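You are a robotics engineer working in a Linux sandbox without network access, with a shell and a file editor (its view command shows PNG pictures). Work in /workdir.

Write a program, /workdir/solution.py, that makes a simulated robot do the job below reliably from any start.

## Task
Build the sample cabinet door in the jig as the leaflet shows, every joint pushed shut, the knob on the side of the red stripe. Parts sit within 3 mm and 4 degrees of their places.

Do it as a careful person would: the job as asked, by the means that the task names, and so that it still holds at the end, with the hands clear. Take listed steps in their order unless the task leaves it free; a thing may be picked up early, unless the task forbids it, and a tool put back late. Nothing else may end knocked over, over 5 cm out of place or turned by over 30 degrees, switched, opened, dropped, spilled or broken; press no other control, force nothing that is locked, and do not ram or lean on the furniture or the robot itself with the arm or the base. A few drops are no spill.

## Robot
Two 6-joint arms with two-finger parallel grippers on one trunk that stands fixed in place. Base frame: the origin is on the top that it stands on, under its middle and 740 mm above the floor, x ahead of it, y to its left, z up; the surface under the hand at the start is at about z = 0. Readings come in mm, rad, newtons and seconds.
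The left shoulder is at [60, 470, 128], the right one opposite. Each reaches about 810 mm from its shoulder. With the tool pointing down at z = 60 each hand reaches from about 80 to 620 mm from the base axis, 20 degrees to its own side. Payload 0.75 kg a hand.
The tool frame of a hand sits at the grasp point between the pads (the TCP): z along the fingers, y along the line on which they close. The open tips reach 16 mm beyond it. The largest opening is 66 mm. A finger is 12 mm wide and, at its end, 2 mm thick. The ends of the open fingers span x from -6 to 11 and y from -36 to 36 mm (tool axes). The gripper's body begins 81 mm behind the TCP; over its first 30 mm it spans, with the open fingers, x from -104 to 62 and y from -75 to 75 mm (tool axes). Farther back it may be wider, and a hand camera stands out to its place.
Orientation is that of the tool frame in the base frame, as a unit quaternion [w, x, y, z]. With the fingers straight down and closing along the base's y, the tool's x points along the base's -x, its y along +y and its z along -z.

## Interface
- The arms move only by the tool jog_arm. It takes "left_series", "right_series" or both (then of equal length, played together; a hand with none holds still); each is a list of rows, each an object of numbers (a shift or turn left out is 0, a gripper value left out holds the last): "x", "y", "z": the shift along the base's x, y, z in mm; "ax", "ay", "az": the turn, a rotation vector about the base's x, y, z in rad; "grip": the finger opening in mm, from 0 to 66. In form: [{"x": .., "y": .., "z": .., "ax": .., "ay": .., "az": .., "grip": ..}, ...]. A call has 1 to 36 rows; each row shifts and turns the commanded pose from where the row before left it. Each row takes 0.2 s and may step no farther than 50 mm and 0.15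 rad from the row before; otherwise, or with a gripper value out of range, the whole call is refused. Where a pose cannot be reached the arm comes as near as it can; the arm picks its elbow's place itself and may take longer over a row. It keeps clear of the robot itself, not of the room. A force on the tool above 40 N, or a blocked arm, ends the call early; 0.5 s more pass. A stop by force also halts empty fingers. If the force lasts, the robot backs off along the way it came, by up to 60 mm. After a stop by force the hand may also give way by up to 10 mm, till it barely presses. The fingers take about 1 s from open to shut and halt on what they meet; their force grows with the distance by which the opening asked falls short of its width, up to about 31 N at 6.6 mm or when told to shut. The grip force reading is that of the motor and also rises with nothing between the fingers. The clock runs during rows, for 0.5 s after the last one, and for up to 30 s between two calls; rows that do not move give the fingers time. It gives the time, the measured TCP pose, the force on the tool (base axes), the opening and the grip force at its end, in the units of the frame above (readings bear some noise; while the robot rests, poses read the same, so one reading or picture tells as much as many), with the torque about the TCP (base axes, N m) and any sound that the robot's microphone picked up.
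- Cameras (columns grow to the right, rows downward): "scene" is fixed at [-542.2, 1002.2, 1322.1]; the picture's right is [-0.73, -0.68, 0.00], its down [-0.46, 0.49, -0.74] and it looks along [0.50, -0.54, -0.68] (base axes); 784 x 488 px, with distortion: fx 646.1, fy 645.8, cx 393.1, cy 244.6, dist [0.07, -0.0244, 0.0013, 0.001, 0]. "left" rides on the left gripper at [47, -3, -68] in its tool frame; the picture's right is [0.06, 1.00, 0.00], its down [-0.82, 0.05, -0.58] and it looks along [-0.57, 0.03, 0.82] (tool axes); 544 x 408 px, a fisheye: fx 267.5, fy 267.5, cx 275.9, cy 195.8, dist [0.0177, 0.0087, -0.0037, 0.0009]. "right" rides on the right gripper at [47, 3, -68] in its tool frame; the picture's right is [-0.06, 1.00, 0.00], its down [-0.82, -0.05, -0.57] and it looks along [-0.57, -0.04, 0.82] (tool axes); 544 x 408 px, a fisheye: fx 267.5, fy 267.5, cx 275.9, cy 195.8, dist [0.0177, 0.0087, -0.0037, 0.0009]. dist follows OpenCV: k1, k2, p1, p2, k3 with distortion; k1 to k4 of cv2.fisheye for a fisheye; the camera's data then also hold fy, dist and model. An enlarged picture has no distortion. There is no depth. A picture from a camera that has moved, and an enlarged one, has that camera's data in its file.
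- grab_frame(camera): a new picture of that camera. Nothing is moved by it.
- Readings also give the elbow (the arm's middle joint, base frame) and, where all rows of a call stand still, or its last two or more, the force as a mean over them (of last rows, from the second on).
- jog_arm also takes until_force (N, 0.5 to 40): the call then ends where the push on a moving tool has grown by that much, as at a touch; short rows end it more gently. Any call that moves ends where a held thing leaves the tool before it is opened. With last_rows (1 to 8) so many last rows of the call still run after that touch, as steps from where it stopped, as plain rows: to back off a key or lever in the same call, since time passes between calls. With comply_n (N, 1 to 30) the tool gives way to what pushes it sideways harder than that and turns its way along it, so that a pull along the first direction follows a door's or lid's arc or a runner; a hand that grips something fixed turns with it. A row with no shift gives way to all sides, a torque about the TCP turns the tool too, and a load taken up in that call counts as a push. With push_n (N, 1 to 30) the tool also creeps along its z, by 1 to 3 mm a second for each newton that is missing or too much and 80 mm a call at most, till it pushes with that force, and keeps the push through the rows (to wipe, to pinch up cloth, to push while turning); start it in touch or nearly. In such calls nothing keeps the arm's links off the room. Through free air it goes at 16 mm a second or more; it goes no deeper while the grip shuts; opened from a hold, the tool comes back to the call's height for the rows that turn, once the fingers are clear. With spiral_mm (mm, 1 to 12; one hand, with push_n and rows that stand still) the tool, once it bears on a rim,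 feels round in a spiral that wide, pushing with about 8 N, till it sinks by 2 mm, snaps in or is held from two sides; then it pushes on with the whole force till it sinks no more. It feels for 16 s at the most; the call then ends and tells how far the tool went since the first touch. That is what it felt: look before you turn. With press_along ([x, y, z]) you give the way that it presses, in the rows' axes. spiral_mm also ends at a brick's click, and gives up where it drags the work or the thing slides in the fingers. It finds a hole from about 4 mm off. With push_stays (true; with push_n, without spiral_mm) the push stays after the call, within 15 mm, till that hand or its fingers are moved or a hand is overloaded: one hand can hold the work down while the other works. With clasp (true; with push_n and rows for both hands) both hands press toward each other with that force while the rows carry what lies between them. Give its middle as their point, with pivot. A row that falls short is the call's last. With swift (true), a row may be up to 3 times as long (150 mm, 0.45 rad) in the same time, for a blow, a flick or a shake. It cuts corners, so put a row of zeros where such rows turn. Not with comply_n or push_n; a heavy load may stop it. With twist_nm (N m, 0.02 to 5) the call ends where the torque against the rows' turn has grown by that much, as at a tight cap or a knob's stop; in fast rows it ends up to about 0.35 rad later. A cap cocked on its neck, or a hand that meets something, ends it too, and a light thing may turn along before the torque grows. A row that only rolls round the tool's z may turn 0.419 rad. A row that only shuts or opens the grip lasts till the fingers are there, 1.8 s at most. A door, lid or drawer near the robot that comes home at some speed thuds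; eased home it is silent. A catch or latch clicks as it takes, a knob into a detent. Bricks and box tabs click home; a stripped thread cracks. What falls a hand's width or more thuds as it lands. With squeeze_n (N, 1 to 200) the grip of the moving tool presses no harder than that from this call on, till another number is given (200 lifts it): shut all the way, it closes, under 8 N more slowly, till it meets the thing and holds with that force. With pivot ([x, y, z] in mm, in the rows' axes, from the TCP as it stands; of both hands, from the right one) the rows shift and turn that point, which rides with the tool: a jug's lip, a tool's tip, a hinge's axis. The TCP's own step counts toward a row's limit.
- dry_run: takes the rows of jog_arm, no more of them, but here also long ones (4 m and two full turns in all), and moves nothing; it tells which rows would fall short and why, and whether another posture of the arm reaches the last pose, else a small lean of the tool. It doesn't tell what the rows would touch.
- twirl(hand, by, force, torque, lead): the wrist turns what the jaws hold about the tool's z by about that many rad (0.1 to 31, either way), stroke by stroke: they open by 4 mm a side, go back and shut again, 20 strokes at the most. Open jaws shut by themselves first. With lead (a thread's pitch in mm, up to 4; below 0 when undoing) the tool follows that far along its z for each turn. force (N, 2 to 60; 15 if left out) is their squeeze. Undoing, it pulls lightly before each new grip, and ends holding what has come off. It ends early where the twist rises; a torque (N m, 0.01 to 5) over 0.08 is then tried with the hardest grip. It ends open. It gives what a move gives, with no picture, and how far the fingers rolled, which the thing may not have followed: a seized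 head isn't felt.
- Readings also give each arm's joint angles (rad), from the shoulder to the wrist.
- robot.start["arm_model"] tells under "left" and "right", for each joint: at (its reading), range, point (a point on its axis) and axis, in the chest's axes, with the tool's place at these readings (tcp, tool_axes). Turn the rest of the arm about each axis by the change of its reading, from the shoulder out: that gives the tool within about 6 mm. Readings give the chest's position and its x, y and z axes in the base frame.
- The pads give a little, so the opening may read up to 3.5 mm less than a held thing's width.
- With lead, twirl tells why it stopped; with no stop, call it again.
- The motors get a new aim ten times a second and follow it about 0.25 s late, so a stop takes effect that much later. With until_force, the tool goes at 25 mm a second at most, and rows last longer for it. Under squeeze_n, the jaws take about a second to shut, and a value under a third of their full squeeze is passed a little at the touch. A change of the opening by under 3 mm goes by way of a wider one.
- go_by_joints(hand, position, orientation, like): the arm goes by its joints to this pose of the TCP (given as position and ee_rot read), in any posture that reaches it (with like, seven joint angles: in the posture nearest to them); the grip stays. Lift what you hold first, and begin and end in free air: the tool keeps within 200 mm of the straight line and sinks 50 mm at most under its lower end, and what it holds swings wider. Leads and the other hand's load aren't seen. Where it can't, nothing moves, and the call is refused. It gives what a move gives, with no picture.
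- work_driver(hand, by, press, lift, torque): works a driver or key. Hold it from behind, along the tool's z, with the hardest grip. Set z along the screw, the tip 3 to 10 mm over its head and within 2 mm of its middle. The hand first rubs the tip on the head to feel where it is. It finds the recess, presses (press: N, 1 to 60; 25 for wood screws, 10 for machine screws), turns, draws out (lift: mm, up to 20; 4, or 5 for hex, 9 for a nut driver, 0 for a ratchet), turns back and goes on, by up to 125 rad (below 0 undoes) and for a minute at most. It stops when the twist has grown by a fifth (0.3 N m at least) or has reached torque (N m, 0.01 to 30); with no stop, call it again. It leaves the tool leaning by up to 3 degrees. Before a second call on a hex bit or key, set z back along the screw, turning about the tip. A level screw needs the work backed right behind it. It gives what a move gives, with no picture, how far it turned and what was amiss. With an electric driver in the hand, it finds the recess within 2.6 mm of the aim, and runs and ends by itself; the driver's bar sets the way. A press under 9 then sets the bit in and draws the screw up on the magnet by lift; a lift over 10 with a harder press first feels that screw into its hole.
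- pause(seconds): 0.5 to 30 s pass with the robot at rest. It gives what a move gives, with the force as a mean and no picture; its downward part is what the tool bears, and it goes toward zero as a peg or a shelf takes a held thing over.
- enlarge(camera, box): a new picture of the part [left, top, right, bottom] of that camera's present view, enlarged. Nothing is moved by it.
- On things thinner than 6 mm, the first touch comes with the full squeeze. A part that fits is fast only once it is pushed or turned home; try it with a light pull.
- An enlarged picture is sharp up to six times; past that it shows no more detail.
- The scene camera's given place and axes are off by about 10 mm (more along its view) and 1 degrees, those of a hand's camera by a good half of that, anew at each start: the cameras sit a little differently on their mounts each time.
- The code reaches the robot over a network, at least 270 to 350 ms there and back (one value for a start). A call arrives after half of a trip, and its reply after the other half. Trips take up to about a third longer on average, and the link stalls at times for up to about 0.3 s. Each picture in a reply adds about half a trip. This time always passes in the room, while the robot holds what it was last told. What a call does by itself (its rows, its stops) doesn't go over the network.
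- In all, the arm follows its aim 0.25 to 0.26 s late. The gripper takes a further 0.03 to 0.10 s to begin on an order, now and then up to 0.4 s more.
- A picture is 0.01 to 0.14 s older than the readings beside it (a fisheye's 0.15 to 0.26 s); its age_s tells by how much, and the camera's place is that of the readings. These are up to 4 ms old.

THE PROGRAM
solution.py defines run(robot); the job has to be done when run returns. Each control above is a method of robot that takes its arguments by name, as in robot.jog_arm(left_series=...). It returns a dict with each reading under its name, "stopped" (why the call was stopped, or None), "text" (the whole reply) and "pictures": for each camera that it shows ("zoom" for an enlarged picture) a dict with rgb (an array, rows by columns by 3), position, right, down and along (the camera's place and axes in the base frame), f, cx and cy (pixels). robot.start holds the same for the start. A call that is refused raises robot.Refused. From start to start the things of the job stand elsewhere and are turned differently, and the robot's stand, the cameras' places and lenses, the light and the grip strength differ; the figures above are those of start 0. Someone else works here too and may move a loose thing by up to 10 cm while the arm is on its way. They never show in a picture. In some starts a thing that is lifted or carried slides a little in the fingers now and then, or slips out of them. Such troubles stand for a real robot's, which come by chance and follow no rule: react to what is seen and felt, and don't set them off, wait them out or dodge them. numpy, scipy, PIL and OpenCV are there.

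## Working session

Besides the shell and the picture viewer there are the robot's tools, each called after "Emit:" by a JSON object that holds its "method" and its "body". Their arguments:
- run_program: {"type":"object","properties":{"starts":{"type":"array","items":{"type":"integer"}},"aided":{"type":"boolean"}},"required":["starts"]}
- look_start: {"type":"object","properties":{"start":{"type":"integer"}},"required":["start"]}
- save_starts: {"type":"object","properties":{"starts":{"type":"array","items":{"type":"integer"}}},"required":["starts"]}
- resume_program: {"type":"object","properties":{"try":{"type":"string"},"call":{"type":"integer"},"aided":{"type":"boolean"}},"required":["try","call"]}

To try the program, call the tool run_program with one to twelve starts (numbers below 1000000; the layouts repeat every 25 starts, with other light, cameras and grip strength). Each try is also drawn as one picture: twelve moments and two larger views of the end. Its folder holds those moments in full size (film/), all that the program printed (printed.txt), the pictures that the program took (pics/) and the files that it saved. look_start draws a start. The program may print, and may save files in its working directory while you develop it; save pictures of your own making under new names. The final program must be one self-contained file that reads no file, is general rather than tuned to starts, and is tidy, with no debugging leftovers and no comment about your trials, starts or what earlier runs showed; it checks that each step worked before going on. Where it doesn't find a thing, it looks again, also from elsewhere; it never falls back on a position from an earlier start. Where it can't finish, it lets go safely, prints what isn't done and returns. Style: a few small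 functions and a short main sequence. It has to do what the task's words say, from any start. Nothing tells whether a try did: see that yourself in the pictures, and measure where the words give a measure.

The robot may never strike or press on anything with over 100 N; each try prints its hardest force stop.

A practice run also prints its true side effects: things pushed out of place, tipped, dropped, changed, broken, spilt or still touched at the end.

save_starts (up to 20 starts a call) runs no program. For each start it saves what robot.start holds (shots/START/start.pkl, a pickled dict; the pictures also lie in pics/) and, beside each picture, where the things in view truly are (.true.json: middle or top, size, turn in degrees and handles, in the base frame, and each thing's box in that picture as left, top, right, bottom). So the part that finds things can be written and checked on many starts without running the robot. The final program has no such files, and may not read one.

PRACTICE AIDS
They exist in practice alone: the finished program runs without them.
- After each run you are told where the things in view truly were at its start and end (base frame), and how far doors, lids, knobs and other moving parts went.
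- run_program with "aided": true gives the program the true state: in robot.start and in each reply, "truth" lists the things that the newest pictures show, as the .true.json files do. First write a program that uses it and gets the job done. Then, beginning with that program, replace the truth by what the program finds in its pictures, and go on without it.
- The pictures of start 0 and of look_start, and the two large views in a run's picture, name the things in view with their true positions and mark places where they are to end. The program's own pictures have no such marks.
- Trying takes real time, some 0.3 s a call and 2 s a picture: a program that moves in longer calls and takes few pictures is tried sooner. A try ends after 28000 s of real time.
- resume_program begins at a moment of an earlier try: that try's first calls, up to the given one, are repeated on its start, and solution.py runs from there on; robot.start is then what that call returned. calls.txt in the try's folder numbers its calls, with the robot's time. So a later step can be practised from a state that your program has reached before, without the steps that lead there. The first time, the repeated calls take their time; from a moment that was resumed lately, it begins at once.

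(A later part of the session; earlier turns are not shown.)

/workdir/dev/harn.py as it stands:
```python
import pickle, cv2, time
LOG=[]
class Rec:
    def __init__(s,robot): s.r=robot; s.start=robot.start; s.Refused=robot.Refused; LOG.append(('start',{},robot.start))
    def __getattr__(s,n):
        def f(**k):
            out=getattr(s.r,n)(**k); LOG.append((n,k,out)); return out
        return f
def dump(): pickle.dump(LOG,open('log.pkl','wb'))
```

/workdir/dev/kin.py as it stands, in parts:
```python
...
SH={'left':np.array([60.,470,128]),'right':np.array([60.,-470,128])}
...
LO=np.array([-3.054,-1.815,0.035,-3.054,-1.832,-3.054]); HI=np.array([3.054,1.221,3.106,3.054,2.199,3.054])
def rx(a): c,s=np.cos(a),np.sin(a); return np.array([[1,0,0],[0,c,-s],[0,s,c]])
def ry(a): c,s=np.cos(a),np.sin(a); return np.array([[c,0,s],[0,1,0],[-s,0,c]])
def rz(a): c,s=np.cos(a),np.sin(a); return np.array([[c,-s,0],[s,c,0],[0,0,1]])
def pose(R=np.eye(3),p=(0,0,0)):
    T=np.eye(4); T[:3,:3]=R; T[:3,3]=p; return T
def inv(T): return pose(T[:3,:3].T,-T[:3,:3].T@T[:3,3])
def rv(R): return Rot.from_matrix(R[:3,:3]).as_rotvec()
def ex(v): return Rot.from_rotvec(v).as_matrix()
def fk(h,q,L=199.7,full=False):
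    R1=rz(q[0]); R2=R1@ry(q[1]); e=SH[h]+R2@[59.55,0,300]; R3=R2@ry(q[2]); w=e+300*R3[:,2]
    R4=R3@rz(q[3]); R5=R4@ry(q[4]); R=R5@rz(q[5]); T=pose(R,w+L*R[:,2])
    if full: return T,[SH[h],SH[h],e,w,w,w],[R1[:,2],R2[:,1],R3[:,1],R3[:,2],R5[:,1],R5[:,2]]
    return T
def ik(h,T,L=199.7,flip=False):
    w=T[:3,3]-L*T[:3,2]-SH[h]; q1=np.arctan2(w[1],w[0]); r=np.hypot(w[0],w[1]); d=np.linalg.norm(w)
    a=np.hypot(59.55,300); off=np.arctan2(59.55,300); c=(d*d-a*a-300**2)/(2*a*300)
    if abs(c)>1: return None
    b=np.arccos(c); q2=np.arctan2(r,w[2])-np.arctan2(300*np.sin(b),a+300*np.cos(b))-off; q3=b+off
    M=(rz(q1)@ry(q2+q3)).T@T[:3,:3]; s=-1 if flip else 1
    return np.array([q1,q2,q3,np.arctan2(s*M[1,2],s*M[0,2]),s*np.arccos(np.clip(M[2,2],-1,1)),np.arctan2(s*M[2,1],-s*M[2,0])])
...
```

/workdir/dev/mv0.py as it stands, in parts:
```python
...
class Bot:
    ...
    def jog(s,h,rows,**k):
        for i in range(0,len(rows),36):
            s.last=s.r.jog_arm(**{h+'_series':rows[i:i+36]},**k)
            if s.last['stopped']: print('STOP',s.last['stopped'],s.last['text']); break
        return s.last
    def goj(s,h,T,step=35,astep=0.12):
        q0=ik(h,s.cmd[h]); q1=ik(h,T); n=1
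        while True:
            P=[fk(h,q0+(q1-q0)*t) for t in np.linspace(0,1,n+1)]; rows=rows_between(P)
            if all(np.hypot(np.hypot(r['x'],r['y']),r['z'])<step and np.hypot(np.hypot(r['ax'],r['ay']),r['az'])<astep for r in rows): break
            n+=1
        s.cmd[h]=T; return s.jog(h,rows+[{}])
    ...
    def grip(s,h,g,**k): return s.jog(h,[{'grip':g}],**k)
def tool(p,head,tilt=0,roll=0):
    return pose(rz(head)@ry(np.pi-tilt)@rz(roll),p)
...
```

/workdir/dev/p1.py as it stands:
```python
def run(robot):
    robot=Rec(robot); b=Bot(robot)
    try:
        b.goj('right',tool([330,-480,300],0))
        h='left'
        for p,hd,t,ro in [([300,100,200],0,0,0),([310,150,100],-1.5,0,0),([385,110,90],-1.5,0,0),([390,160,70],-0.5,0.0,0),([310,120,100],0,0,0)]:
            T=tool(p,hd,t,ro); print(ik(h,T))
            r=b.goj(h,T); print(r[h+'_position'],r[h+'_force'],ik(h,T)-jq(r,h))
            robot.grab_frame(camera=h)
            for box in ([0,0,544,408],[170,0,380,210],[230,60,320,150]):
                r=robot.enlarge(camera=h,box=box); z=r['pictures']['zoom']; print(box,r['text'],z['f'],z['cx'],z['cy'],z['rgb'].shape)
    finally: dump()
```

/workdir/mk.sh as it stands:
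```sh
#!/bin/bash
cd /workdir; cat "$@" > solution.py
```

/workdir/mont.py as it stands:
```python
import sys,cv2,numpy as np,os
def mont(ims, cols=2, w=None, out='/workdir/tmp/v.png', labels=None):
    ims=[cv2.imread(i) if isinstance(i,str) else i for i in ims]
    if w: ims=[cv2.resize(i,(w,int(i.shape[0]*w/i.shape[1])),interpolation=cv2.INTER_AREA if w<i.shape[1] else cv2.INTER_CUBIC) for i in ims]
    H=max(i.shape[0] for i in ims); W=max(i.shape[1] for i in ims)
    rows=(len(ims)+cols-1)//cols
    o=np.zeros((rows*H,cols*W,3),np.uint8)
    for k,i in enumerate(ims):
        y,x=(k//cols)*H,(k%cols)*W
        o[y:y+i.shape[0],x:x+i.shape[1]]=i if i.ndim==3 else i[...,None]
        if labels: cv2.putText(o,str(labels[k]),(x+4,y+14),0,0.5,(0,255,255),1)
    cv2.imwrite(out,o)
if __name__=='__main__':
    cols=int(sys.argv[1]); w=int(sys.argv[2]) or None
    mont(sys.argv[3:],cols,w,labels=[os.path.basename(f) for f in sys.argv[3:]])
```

Emit:
{"method": "run_program", "body": {"starts": [2]}}

```text
start 2: the program ran to its end; ended at 27 s after 26 calls; force stops 0; side effects: none; picture: runs/005_start2/film.png
truly, at the start (base frame, mm): plain stile middle [393.0, -56.0, 20.0], turned -84.0 degrees; knob stile middle [113.0, -8.0, 20.0], turned 101.0 degrees; end rail middle [144.0, 330.0, 10.0], turned 132.0 degrees; end rail middle [411.0, 166.0, 10.0], turned -116.0 degrees; middle rail middle [456.0, -64.0, 10.0], turned 177.0 degrees; door panel middle [145.0, -302.0, 72.0], turned -90.0 degrees; door panel middle [235.0, -303.0, 72.0], turned -90.0 degrees; rail holder middle [325.0, 270.0, 12.0], turned -90.0 degrees; panel holder middle [192.0, -303.0, 13.0], turned -90.0 degrees; door leaflet middle [614.0, -20.0, 133.0],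 turned -90.0 degrees
truly, at the end (base frame, mm): plain stile middle [393.0, -56.0, 20.0], turned -84.0 degrees; knob stile middle [113.0, -8.0, 20.0], turned 101.0 degrees; end rail middle [144.0, 330.0, 10.0], turned 132.0 degrees; end rail middle [411.0, 166.0, 10.0], turned -116.0 degrees; middle rail middle [456.0, -64.0, 10.0], turned 177.0 degrees; door panel middle [145.0, -302.0, 72.0], turned -90.0 degrees; door panel middle [235.0, -303.0, 72.0], turned -90.0 degrees; rail holder middle [325.0, 270.0, 12.0], turned -90.0 degrees; seedling plug middle [305.0, -539.0, 33.0], turned 10.0 degrees; dome middle [385.0, -539.0, 18.0], turned 180.0 degrees; plant basket middle [225.0, -539.0, 25.0], turned -90.0 degrees; seedling plug middle [305.0, -622.0, 33.0], turned -40.0 degrees; dome middle [385.0, -622.0, 18.0], turned 180.0 degrees; plant basket middle [225.0, -622.0, 25.0], turned -90.0 degrees; door leaflet middle [614.0, -20.0, 133.0], turned -90.0 degrees; seedling plug middle [305.0, -705.0, 33.0], turned -90.0 degrees
00  1.02743176e-16
  1.57178941e+00 -9.95371676e-01]
[304.8, 98.1, 192.2] [10.3, -16.1, 4.9] [-5.37167626e-03 -3.27450582e-02  2.15482973e-02  1.02743176e-16
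 -1.32105855e-02 -5.37167626e-03]
[0, 0, 544, 408] 0.47 times; it has an f, cx and cy of its own 126.9 271.8 271.8 (544, 544, 3)
[170, 0, 380, 210] 2.01 times; it has an f, cx and cy of its own 538.6 274.5 510.6 (544, 544, 3)
[230, 60, 320, 150] 5.27 times; it has an f, cx and cy of its own 1408.6 277.2 787.0 (544, 544, 3)
[-9.07593334e-01  2.28062880e-01  1.70767403e+00 -7.31998607e-17
  1.20585574e+00  5.92406666e-01]
[308.1, 152.3, 94.9] [9.2, -12.9, -0.4] [-0.01059333 -0.02293712  0.01467403  0.021      -0.03514426 -0.01459333]
[0, 0, 544, 408] 0.47 times; it has an f, cx and cy of its own 126.9 271.8 271.8 (544, 544, 3)
[170, 0, 380, 210] 2.01 times; it has an f, cx and cy of its own 538.6 274.5 510.6 (544, 544, 3)
[230, 60, 320, 150] 5.27 times; it has an f, cx and cy of its own 1408.6 277.2 787.0 (544, 544, 3)
[-8.36448659e-01  4.92755370e-01  1.32879170e+00 -7.78633291e-17
  1.32004558e+00  6.63551341e-01]
[382.2, 114.7, 94.5] [-11.5, 11.8, -3.6] [-0.01044866  0.01675537 -0.0102083   0.021      -0.01695442 -0.01744866]
[0, 0, 544, 408] 0.47 times; it has an f, cx and cy of its own 126.9 271.8 271.8 (544, 544, 3)
[170, 0, 380, 210] 2.01 times; it has an f, cx and cy of its own 538.6 274.5 510.6 (544, 544, 3)
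[230, 60, 320, 150] 5.27 times; it has an f, cx and cy of its own 1408.6 277.2 787.0 (544, 544, 3)
[-7.54158330e-01  4.07962074e-01  1.53844970e+00  3.30989955e-17
  1.19518088e+00 -2.54158330e-01]
[386.3, 163.8, 60.9] [13.1, -11.9, -2.2] [-0.00715833 -0.01103793 -0.0145503   0.016      -0.00081912 -0.01815833]
[0, 0, 544, 408] 0.47 times; it has an f, cx and cy of its own 126.9 271.8 271.8 (544, 544, 3)
[170, 0, 380, 210] 2.01 times; it has an f, cx and cy of its own 538.6 274.5 510.6 (544, 544, 3)
[230, 60, 320, 150] 5.27 times; it has an f, cx and cy of its own 1408.6 277.2 787.0 (544, 544, 3)
[-9.50546841e-01  3.02472216e-01  1.59737000e+00  1.05303001e-16
  1.24175044e+00 -9.50546841e-01]
[308.5, 122.4, 92.3] [7.3, -8.6, -3.5] [-0.00154684 -0.01152778 -0.00963     0.002       0.00275044 -0.00254684]
[0, 0, 544, 408] 0.47 times; it has an f, cx and cy of its own 126.9 271.8 271.8 (544, 544, 3)
[170, 0, 380, 210] 2.01 times; it has an f, cx and cy of its own 538.6 274.5 510.6 (544, 544, 3)
[230, 60, 320, 150] 5.27 times; it has an f, cx and cy of its own 1408.6 277.2 787.0 (544, 544, 3)
```

```bash
cd /workdir && ls runs/005_start2/pics/*.png | tail -20 | xargs python3 mont.py 4 390
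```

```text
(no output)
```

View /workdir/tmp/v.png

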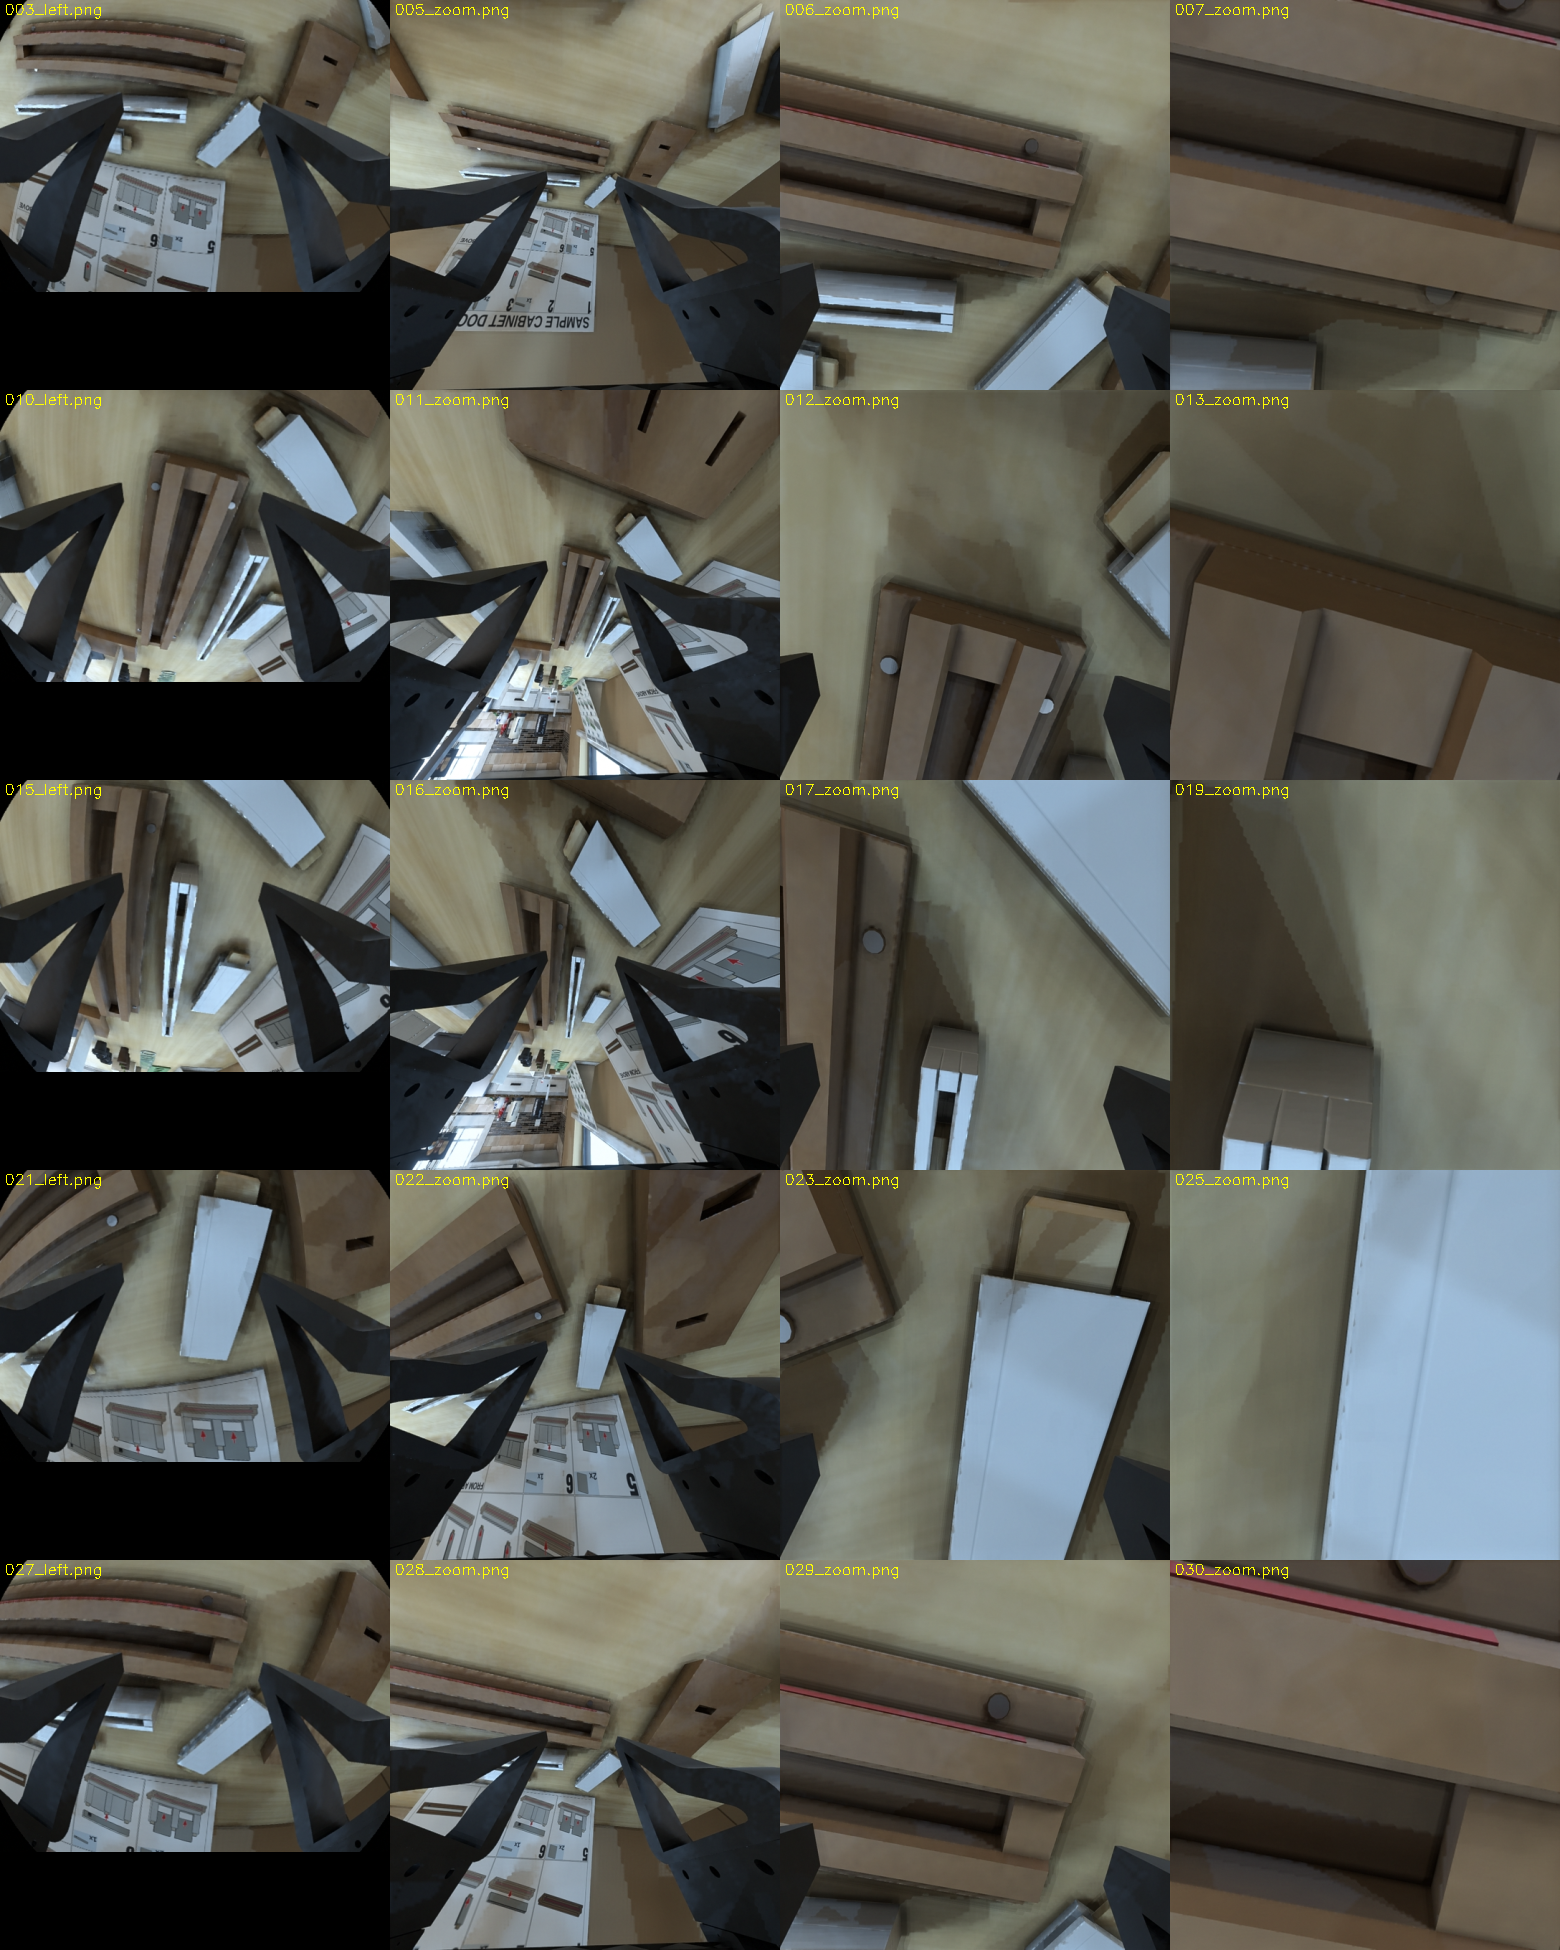

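```bash
cd /workdir && cat > dev/p2.py <<'EOF'
def campose(h,p,look,roll_head):
    """tool pose with the camera at p, free band centre looking at look"""
    z=np.array(look,float)-p; z/=np.linalg.norm(z)
    x=np.array([np.cos(roll_head),np.sin(roll_head),0.]); x=x-z*(x@z); x/=np.linalg.norm(x)
    R=np.array([x,np.cross(z,x),z]).T@ry(0.2)
    return pose(R,np.array(p)-R@[47,0,-68])
def run(robot):
    robot=Rec(robot); b=Bot(robot); rng=np.random.default_rng(1)
    try:
        b.grip('left',0); b.grip('right',0)
        for h,o in (('left','right'),('right','left')):
            b.goj(o,tool([330,SH[o][1]*1.1,330],0))
            n=0; ql=ik(h,b.cmd[h])
            while n<22:
                sg=np.sign(SH[h][1])
                p=np.array([rng.uniform(170,430),sg*rng.uniform(-30,300),rng.uniform(300,450)])
                T=campose(h,p,[320+rng.uniform(-40,40),-20+rng.uniform(-40,40),20],rng.uniform(-np.pi,np.pi))
                q=ik(h,T)
                if q is None or (q<LO+0.1).any() or (q>HI-0.1).any() or q[4]<0.4 or abs(q[3])>1.7 or T[2,3]<215: continue
                if min(fk(h,ql+(q-ql)*t)[2,3] for t in np.linspace(0,1,10))<200: continue
                if max(fk(h,ql+(q-ql)*t)[0,3] for t in np.linspace(0,1,10))>450: continue
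                ql=q; n+=1
                r=b.goj(h,T); b.jog(h,[{},{}])
                robot.enlarge(camera=h,box=[110,0,440,270])
        robot.grab_frame(camera='left')
    finally: dump()
EOF
./mk.sh dev/kin.py dev/harn.py dev/mv0.py dev/p2.py
```

```text
(no output)
```

Emit:
{"method": "run_program", "body": {"starts": [2,27], "aided": true}}

```text
start 2: the program ran to its end; ended at 336 s after 148 calls; force stops 0; side effects: none; picture: runs/006_start2/film.png
truly, at the start (base frame, mm): plain stile middle [393.0, -56.0, 20.0], turned -84.0 degrees; knob stile middle [113.0, -8.0, 20.0], turned 101.0 degrees; end rail middle [144.0, 330.0, 10.0], turned 132.0 degrees; end rail middle [411.0, 166.0, 10.0], turned -116.0 degrees; middle rail middle [456.0, -64.0, 10.0], turned 177.0 degrees; door panel middle [145.0, -302.0, 72.0], turned -90.0 degrees; door panel middle [235.0, -303.0, 72.0], turned -90.0 degrees; rail holder middle [325.0, 270.0, 12.0], turned -90.0 degrees; panel holder middle [192.0, -303.0, 13.0], turned -90.0 degrees; door leaflet middle [614.0, -20.0, 133.0], turned -90.0 degrees
truly, at the end (base frame, mm): plain stile middle [393.0, -56.0, 20.0], turned -84.0 degrees; knob stile middle [113.0, -8.0, 20.0], turned 101.0 degrees; end rail middle [144.0, 330.0, 10.0], turned 132.0 degrees; end rail middle [411.0, 166.0, 10.0], turned -116.0 degrees; middle rail middle [456.0, -64.0, 10.0], turned 177.0 degrees; door panel middle [145.0, -302.0, 72.0], turned -90.0 degrees; door panel middle [235.0, -303.0, 72.0], turned -90.0 degrees; door leaflet middle [614.0, -20.0, 133.0], turned -90.0 degrees; panel holder middle [192.0, -303.0, 13.0], turned -90.0 degrees; rail holder middle [325.0, 270.0, 12.0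], turned -90.0 degrees

start 27: the program ran to its end; ended at 323 s after 148 calls; force stops 0; side effects: none; picture: runs/006_start27/film.png
truly, at the start (base frame, mm): plain stile middle [393.0, -56.0, 20.0], turned -84.0 degrees; knob stile middle [113.0, -8.0, 20.0], turned 102.0 degrees; end rail middle [144.0, 330.0, 10.0], turned 132.0 degrees; end rail middle [411.0, 166.0, 10.0], turned -115.0 degrees; middle rail middle [456.0, -64.0, 10.0], turned 177.0 degrees; door panel middle [145.0, -302.0, 72.0], turned -90.0 degrees; door panel middle [235.0, -303.0, 72.0], turned -90.0 degrees; rail holder middle [325.0, 270.0, 12.0], turned -90.0 degrees; panel holder middle [192.0, -302.0, 13.0], turned -90.0 degrees; door leaflet middle [614.0, -20.0, 133.0], turned -90.0 degrees; seedling plug middle [305.0, -539.0, 33.0], turned 10.0 degrees; dome middle [385.0, -539.0, 18.0], turned 180.0 degrees; plant basket middle [225.0, -539.0, 25.0], turned -90.0 degrees
truly, at the end (base frame, mm): plain stile middle [393.0, -56.0, 20.0], turned -84.0 degrees; knob stile middle [113.0, -8.0, 20.0], turned 102.0 degrees; end rail middle [144.0, 330.0, 10.0], turned 132.0 degrees; end rail middle [411.0, 166.0, 10.0], turned -115.0 degrees; middle rail middle [456.0, -64.0, 10.0], turned 177.0 degrees; door panel middle [145.0, -302.0, 72.0], turned -90.0 degrees; door panel middle [235.0, -303.0, 72.0], turned -90.0 degrees; door leaflet middle [614.0, -20.0, 133.0], turned -90.0 degrees; panel holder middle [192.0, -302.0, 13.0], turned -90.0 degrees; rail holder middle [325.0, 270.0, 12.0], turned -90.0 degrees
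```

```bash
cd /workdir && ls runs && ls runs/006_start2/pics/*zoom.png | head -24 | xargs python3 mont.py 6 260
```

```text
003_start10
004_start2
005_start2
006_start2
006_start27
```

View /workdir/tmp/v.png

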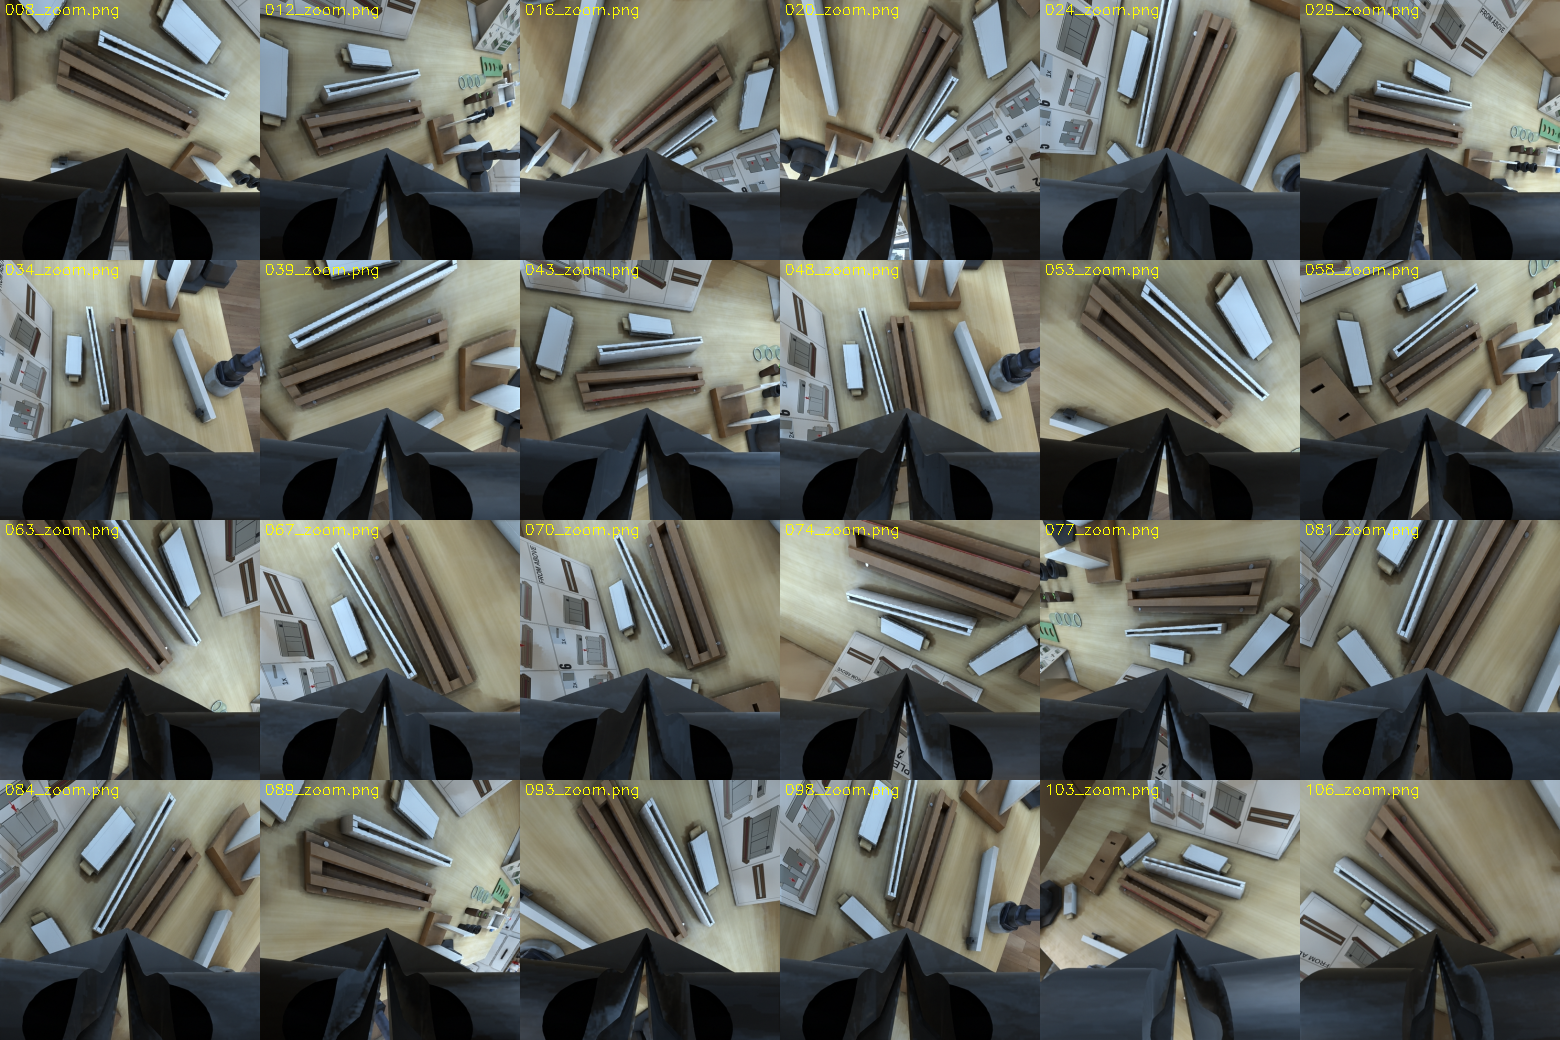

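```bash
cd /workdir && cat > dev/vis0.py <<'EOF'
import cv2
from scipy.ndimage import gaussian_filter1d
from scipy.spatial import ConvexHull
def ap(T,X): return np.asarray(X)@T[:3,:3].T+T[:3,3]
def twist(T,d,c=None):
    c=T[:3,3] if c is None else c
    R=ex(d[3:]); return pose(R@T[:3,:3],R@(T[:3,3]-c)+c+d[:3])
class Shape:
    """union of convex solids; edges = creases of each solid"""
    def __init__(s,solids,skip=None):
        s.planes=[]; E=[]
        for P in solids:
            P=np.array(P,float); H=ConvexHull(P); s.planes.append(np.unique(H.equations.round(6),axis=0))
            for i,nb in enumerate(H.neighbors):
                for k,j in enumerate(nb):
                    if j>i and H.equations[i,:3]@H.equations[j,:3]<0.999:
                        a,b=np.delete(H.simplices[i],k); E.append([P[a],P[b],H.equations[i,:3],H.equations[j,:3]])
        s.edges=np.array(E); s.pts=np.vstack(solids)
    def hit(s,o,X,eps=0.05):
        out=np.zeros(len(X),bool); D=X-o
        for pl in s.planes:
            num=-(pl[:,:3]@o+pl[:,3]+eps); den=D@pl[:,:3].T
            t=num/np.where(np.abs(den)<1e-9,1e-9,den)
            t0=np.where(den<0,t,0).max(1); t1=np.where(den>=0,t,1).min(1)
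            out|=np.maximum(t0,0)<np.minimum(t1,1)
        return out
    def inside(s,X,m=0):
        return np.any([(X@pl[:,:3].T+pl[:,3]<m).all(1) for pl in s.planes],0)
def box(x,y,z): return [[a,b,c] for a in x for b in y for c in z]
class View:
    def __init__(s,p):
        s.rgb=p['rgb']; s.img=np.sqrt(s.rgb.astype(np.float32)/255); s.p=p
        R=np.array([p['right'],p['down'],p['along']],float).T; u,_,vt=np.linalg.svd(R)
        s.T0=pose(u@vt,p['position']); s.T=s.T0.copy(); s.h,s.w=s.rgb.shape[:2]
    def proj(s,X):
        P=ap(inv(s.T),X); p=s.p; z=np.maximum(P[...,2],1e-3); x=P[...,0]/z; y=P[...,1]/z; m=p.get('model')
        if m=='fisheye':
            r=np.hypot(x,y)+1e-9; t=np.arctan(r); k=p['dist']; g=t*(1+k[0]*t**2+k[1]*t**4+k[2]*t**6+k[3]*t**8)/r; x,y=x*g,y*g
        elif m=='radial':
            k=p['dist']; r=np.minimum(x*x+y*y,1.5); g=1+k[0]*r+k[1]*r*r+k[4]*r**3
            x,y=x*g+2*k[2]*x*y+k[3]*(r+2*x*x),y*g+k[2]*(r+2*y*y)+2*k[3]*x*y
        return np.stack([p['cx']+p['f']*x,p['cy']+p.get('fy',p['f'])*y],-1)
    def sample(s,uv,img=None):
        img=s.img if img is None else img; sh=uv.shape[:-1]; m=uv.reshape(sh[0],-1,2).astype(np.float32)
        return cv2.remap(img,m[...,0],m[...,1],cv2.INTER_LINEAR,borderMode=cv2.BORDER_REPLICATE).reshape(*sh,-1)
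def edge_points(v,shape,T,occ,piece=14):
    """visible pieces of the shape's edges: midpoints and half-vectors in the object frame"""
    o=ap(inv(T),v.T[:3,3]); E=shape.edges; to=o-E[:,0]; to/=np.linalg.norm(to,axis=1)[:,None]
    f1=(to*E[:,2]).sum(1); f2=(to*E[:,3]).sum(1); ids=np.where((f1>0.03)|(f2>0.03))[0]
    M=[];Hh=[];I=[]
    for i in ids:
        a,b=E[i,:2]; dist=np.linalg.norm((a+b)/2-o); d=np.linalg.norm(np.cross(b-a,(a+b)/2-o))/dist
        L=d*v.p['f']/dist
        if L<6: continue
        n=max(1,int(L/piece)); t=(np.arange(n)+.5)/n
        M.append(a+t[:,None]*(b-a)); Hh.append(np.tile((b-a)/n*.4,(n,1))); I+= [i]*n
    if not M: return np.zeros((0,3)),np.zeros((0,3)),np.zeros(0,int)
    M=np.vstack(M);Hh=np.vstack(Hh);I=np.array(I)
    n1,n2=E[I,2],E[I,3]
    ok=~shape.inside(M+0.1*n1-0.1*(n2-n1*(n1*n2).sum(1)[:,None]),0)|True
    ok&=~shape.inside(M+0.05*n1-0.02*n2)&~shape.inside(M+0.05*n2-0.02*n1)|~shape.inside(M+0.05*(n1+n2))&False
    for sg in (-1,1):
        X=ap(T,M+sg*Hh); uv=v.proj(X); ok&=(uv[:,0]>3)&(uv[:,0]<v.w-4)&(uv[:,1]>3)&(uv[:,1]<v.h-4)&(ap(inv(v.T),X)[:,2]>15)
        if getattr(v,'mask',None) is not None: ok&=v.sample(uv[:,None],v.mask)[:,0,0]<0.5
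        for sh,To in occ:
            k=np.where(ok)[0]; Ti=inv(To); ok[k]&=~sh.hit(ap(Ti,v.T[:3,3]),ap(Ti,X[k]))
    return M[ok],Hh[ok],I[ok]
def measure(v,T,M,Hh,R,sig=0.9):
    X=ap(T,M); c=v.proj(X); a=v.proj(ap(T,M+Hh))-c; n=a[:,::-1]*[1,-1]/np.linalg.norm(a,axis=1)[:,None]
    s=np.arange(-R-2,R+3); t=np.linspace(-1,1,7)
    P=v.sample(c[:,None,None]+s[None,:,None,None]*n[:,None,None]+t[None,None,:,None]*a[:,None,None]).mean(2)
    D=gaussian_filter1d(P,sig,axis=1,order=1); g=np.linalg.norm(D,axis=2)
    l,m,r=g[:,1:-3],g[:,2:-2],g[:,3:-1]; pk=(m>l)&(m>=r)
    off=s[2:-2]+np.where(pk,0.5*(l-r)/np.minimum(l-2*m+r,-1e-9),0)
    return c,n,off,np.where(pk,m,0)
def grad(v,X,n):
    c=v.proj(X); return np.stack([((v.proj(X+0.01*e)-c)*n).sum(1)*100 for e in np.eye(3)],1),c
def assign(off,amp,s,sg):
    w=np.minimum(amp/0.03,1)**1.5*(amp>0.004)*np.exp(-0.5*((off-s[:,None])/sg)**2); W=w.sum(1)
    return (w*off).sum(1)/(W+1e-9)-s, W/(W+0.15)
def draw(v,objs,scale=2):
    im=cv2.resize(v.rgb[:,:,::-1],None,fx=scale,fy=scale,interpolation=cv2.INTER_CUBIC)
    for sh,T in objs:
        M,Hh,I=edge_points(v,sh,T,objs,10)
        if not len(M): continue
        a=(v.proj(ap(T,M-Hh*.5))+.5)*scale-.5; b=(v.proj(ap(T,M+Hh*.5))+.5)*scale-.5
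        for p,q in zip(a,b): cv2.line(im,tuple((p*16).astype(int)),tuple((q*16).astype(int)),(0,255,0),1,cv2.LINE_AA,4)
    return im
EOF
cat > dev/off0.py <<'EOF'
import sys,pickle; sys.path.insert(0,'/workdir')
for f in ('kin','vis0'): exec(open(f'/workdir/dev/{f}.py').read())
from mont import mont
np.set_printoptions(precision=2,suppress=True,linewidth=180)
def load(run):
    L=pickle.load(open(f'/workdir/runs/{run}/log.pkl','rb')); V=[]; last=None; prev=None
    for n,k,r in L:
        if 'left_position' in r: last=r
        if n in('enlarge','grab_frame'):
            v=View(list(r['pictures'].values())[0]); v.cam=k['camera']; v.read=last; v.truth=r.get('truth'); V.append(v)
    return L,V
def tpose(t):
    a=np.radians(t['yaw'])
    if 'rail' in t['name'] and 'holder' not in t['name']: return pose(rz(a)@rx(np.pi/2),[*t['centre'][:2],9.5])
    return pose(rz(a),t['centre'])
EOF
cat > tmp/a.py <<'EOF'
exec(open('/workdir/dev/off0.py').read())
L,V=load('005_start2')
S=pickle.load(open('/workdir/shots/16/start.pkl','rb'))
L,V=load('006_start2')
def rect(v,z,x0,x1,y0,y1,s=2):
    xs=np.arange(x1,x0,-1/s); ys=np.arange(y1,y0,-1/s); G=np.stack(np.meshgrid(xs,ys,indexing='ij')+(np.full((len(xs),len(ys)),z),),-1)
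    return v.sample(v.proj(G),v.rgb)[...,::-1].copy()
ims=[rect(V[i],30,200,520,-260,260,1) for i in (0,4,7,8,14,17,24,26,28)]
for im in ims:
    cv2.circle(im,(260+56,520-393),3,(0,0,255),-1)
    for k in range(0,520,50): cv2.line(im,(k+10,0),(k+10,8),(0,255,255),1); cv2.line(im,(0,k+20),(8,k+20),(0,255,255),1)
mont(ims,3)
EOF
python3 tmp/a.py
```

```text
(no output)
```

View /workdir/tmp/v.png

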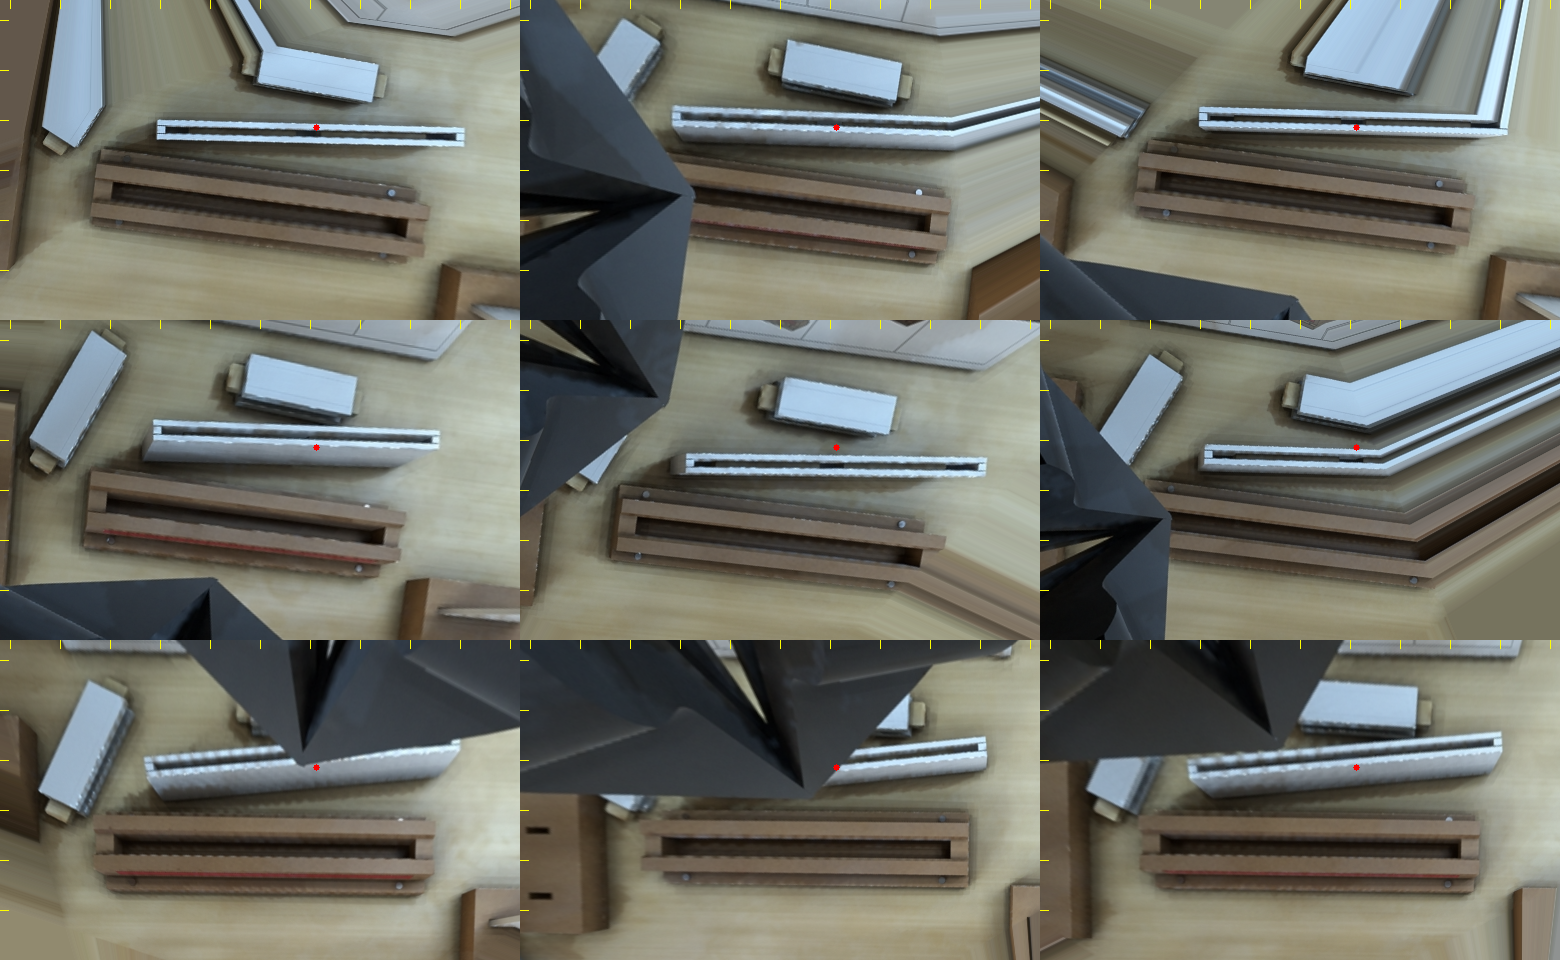

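```bash
cd /workdir && cat >> dev/off0.py <<'EOF'
from scipy.optimize import minimize
def stile_shape(g=3.3,plug=141.,d=12):
    return Shape([box([-150,150],[-9.5,9.5],[-20,d]),box([-150,150],[g,9.5],[d,20]),box([-150,150],[-9.5,-g],[d,20]),box([plug,150],[-g,g],[d,20]),box([-150,-plug],[-g,g],[d,20])])
def rail_shape(hl=60.,tw=12.):
    return Shape([box([-20,20],[-9.5,9.5],[-hl,hl]),box([-tw,tw],[-3,3],[-76,76])])
KN=Shape([box([-150,150],[-9.5,9.5],[-20,20])])
def jig_shape(p):
    L,W,hb,wo,wi,hw,cw,ch,le,he,Lw=p
    S=[box([-L,L],[-W,W],[0,hb])]
    for s in (-1,1):
        S.append([[x,s*y,z] for x in(-Lw,Lw) for y,z in((wi,hb),(wo,hb),(wo,hw),(wi+cw,hw),(wi,hw-ch))])
        S.append(box([s*le,s*Lw],[-wi,wi],[hb,he]))
    return Shape(S)
JP=np.array([166,40,10,29,10,34,3,5,151,29,166.])
def whiteness(v):
    r=v.rgb.astype(np.float32)+1
    return np.clip((np.log(r[...,2]/r[...,0])+0.15)/0.2,0,1)*np.clip((r[...,2]-70)/40,0,1)
def coarse(v,objs):
    W=whiteness(v); I=[]
    for sh,T in objs:
        lo,hi=sh.pts.min(0),sh.pts.max(0)
        if hi[2]>70: I+=[ap(T,[x,9.5,z]) for x in(-12,0,12) for z in np.linspace(-52,52,8)]
        else: I+=[ap(T,[x,y,20]) for x in np.linspace(-145,145,16) for y in(-6,6)]
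    I=np.array(I); best=None
    B=[cv2.GaussianBlur(W,(0,0),s)-0.7*cv2.GaussianBlur(W,(0,0),s*3) for s in(12,5,2)]
    def f(x,b):
        v.T=twist(v.T0,np.r_[x[3:]*300 if len(x)>3 else [0,0,0],x[:3]]); uv=v.proj(I); ok=(uv>0).all(1)&(uv<544).all(1)&(v.sample(uv[:,None],v.mask)[:,0,0]<.5)
        return -(v.sample(uv[:,None],b)[:,0,0]*ok).sum()+(x[3:]**2).sum()*2000
    rng=np.random.default_rng(0); c=sorted([(f(x,B[0]),tuple(x)) for x in rng.normal(0,0.07,(400,3))])[:4]
    for _,x in c:
        x=np.array(x)
        for b in B[:2]: x=minimize(f,x,args=(b,),method='Nelder-Mead',options=dict(initial_simplex=x+np.vstack([np.zeros(3),np.eye(3)*.02]),xatol=1e-3,fatol=1e-2)).x
        x=np.r_[x,0,0,0]; r=minimize(f,x,args=(B[2],),method='Nelder-Mead',options=dict(initial_simplex=x+np.vstack([np.zeros(6),np.eye(6)*.015]),xatol=1e-3,fatol=1e-2))
        if best is None or r.fun<best.fun: best=r
    f(best.x,B[2])
def fitcam(v,objs,use,Rs=(12,6,3)):
    for R in Rs:
        ms=[]
        for sh,T in use:
            M,Hh,I=edge_points(v,sh,T,objs)
            if len(M): ms.append((ap(T,M),)+measure(v,T,M,Hh,R))
        X,c0,n,off,amp=[np.concatenate(a) for a in zip(*ms)]
        for sg in np.geomspace(R/2,max(R/6,0.7),5):
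            g,c=grad(v,X,n); e,w=assign(off,amp,((c-c0)*n).sum(1),sg); o=v.T[:3,3]
            J=-np.hstack([g,np.cross(X-o,g)]); d0=np.r_[o-v.T0[:3,3],rv(v.T[:3,:3]@v.T0[:3,:3].T)]; P=np.diag([1/15**2]*3+[1/.08**2]*3)*sg**2
            v.T=twist(v.T,np.linalg.solve(J.T@(J*w[:,None])+P,J.T@(w*e)-P@d0))
    return w.mean(),len(w)
def finger_mask(v):
    m=np.zeros((v.h,v.w),np.float32); cv2.fillPoly(m,[np.array([[272,295],[120,380],[0,380],[0,544],[544,544],[544,380],[420,380]])],1); v.mask=m
def truth_objs(L):
    d={}
    for n,k,r in L:
        for t in r.get('truth') or []: d[(t['name'],round(t['centre'][0]/5),round(t['centre'][1]/5))]=t
    O=[]
    for t in d.values():
        if t['name']=='plain stile': O.append((stile_shape(),tpose(t)))
        elif t['name']=='knob stile': O.append((KN,tpose(t)))
        elif t['name'] in('end rail','middle rail'): O.append((rail_shape(),tpose(t)))
    return O
EOF
cat > tmp/a.py <<'EOF'
exec(open('/workdir/dev/off0.py').read())
L,V=load('006_start2'); V=V[:-1]; O=truth_objs(L); print(len(O))
for i,v in enumerate(V):
    finger_mask(v); coarse(v,O); q=fitcam(v,O,O,(8,4,3))
    D=inv(v.T0)@v.T; print(i,v.cam,np.round(q,2),v.T[:3,3]-v.T0[:3,3],np.degrees(rv(v.T[:3,:3]@v.T0[:3,:3].T)))
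pickle.dump([v.T for v in V],open('tmp/T2.pkl','wb'))
J=(jig_shape(JP),pose(rz(np.pi/2),[310,-10,0]))
mont([draw(V[i],O+[J],1) for i in (0,4,7,8,17,26)],3)
EOF
time python3 tmp/a.py
```

```text
5
0 left [  0.81 100.  ] [ -3.73 -10.28   1.45] [-0.11  1.65  7.35]
1 left [ 0.75 87.  ] [-6.37  2.95 -2.42] [-4.32  4.01  5.19]
2 left [ 0.69 98.  ] [ 1.21 -1.22 -3.31] [-3.96  1.91  6.05]
3 left [  0.69 107.  ] [ 6.11 -5.82 13.11] [-3.72  4.27  6.28]
4 left [  0.74 138.  ] [ 1.99 -5.74  2.65] [-3.24  1.01  6.91]
5 left [  0.83 102.  ] [-6.4  -2.75 -2.23] [-5.37  3.2   5.16]
6 left [  0.62 118.  ] [11.21  1.56 -5.21] [0.32 5.6  6.13]
7 left [  0.74 106.  ] [-12.59 -12.93   5.9 ] [-3.28  0.48  7.2 ]
8 left [  0.81 107.  ] [-8.14 -4.32 -3.57] [-5.36  3.49  4.75]
9 left [  0.65 113.  ] [12.72  7.89 -7.62] [-0.67  5.26  6.65]
10 left [  0.76 125.  ] [ -5.07 -18.11   0.01] [0.37 0.85 7.48]
11 left [  0.76 105.  ] [ 7.09 -0.49  3.73] [-0.7   4.66  6.9 ]
12 left [  0.76 122.  ] [ -6.53 -11.03   5.97] [-3.5   2.26  6.71]
13 left [ 0.78 94.  ] [13.61 -5.64 -5.6 ] [-1.22  4.78  6.94]
14 left [ 0.81 73.  ] [ 2.44 -4.16 -4.68] [-1.35  2.65  6.52]
15 left [  0.82 126.  ] [ 6.03 -5.16  2.  ] [-4.45  2.6   5.97]
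16 left [ 0.81 88.  ] [ 8.28 -6.21 -1.82] [-0.99  3.7   6.72]
17 left [  0.76 111.  ] [2.66 3.73 1.65] [-3.38  2.93  6.91]
18 left [  0.65 152.  ] [ 4.71  1.38 -2.78] [-1.39  4.05  7.12]
19 left [ 0.72 80.  ] [-8.52  2.8   2.86] [-2.17  3.63  6.46]
20 left [  0.77 126.  ] [ -5.06 -12.53   6.1 ] [-3.07  1.32  6.92]
21 left [  0.68 118.  ] [ 6.85  5.46 -5.75] [-0.35  3.79  7.01]
22 right [  0.77 127.  ] [ 0.21  0.77 -3.03] [-1.37  2.21  0.02]
23 right [ 0.67 96.  ] [2.7  4.35 1.43] [0.76 1.47 0.99]
24 right [ 0.76 76.  ] [ 7.96 -2.73  6.55] [-1.9   2.49 -0.17]
25 right [  0.73 126.  ] [13.06 -0.57  4.58] [-1.84  3.33 -0.43]
26 right [ 0.53 92.  ] [15.85 14.99 11.77] [0.54 1.82 0.46]
27 right [  0.82 105.  ] [11.99 -5.02  6.72] [-0.72  2.85  0.62]
28 right [  0.81 100.  ] [12.95 -3.03  7.21] [-1.08  2.97  0.42]
29 right [ 0.79 65.  ] [11.81 -1.91 -9.45] [2.36 1.98 0.81]
30 right [  0.66 107.  ] [ 6.1  -5.07 -9.89] [ 2.82  1.69 -0.27]
31 right [  0.7 114. ] [ 3.57  0.91 -6.16] [2.6  0.79 0.66]
32 right [  0.78 144.  ] [ 3.94 -1.67 -1.11] [-1.43  2.98  0.04]
33 right [  0.78 148.  ] [  5.83 -11.51   0.69] [0.42 3.44 0.8 ]
34 right [  0.73 121.  ] [ 2.4  -4.22  3.41] [-0.48  1.88  0.86]
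35 right [  0.77 127.  ] [  5.09 -14.77  -0.35] [-0.26  3.06  0.73]
36 right [  0.7 128. ] [ 8.08 -0.27 -5.96] [-0.5   2.26  0.36]
37 right [ 0.52 97.  ] [1.67 6.11 5.39] [-2.92 -0.72  1.84]
38 right [ 0.71 76.  ] [ 9.75 -8.15  6.08] [-0.63  2.47  0.98]
39 right [  0.74 123.  ] [ 9.34  1.64 13.77] [0.62 1.61 0.7 ]
40 right [ 0.69 89.  ] [-29.97   2.78  -6.68] [ 0.72 -3.61  0.83]
41 right [  0.65 136.  ] [ 8.4  -8.75  2.2 ] [1.63 2.98 1.23]
42 right [ 0.66 94.  ] [  1.48 -14.95  -8.16] [ 2.76  0.92 -0.18]
43 right [  0.75 129.  ] [ 5.67 -6.18  2.74] [-0.14  2.88  1.81]
real	0m7.394s
user	0m7.204s
sys	0m0.367s
```

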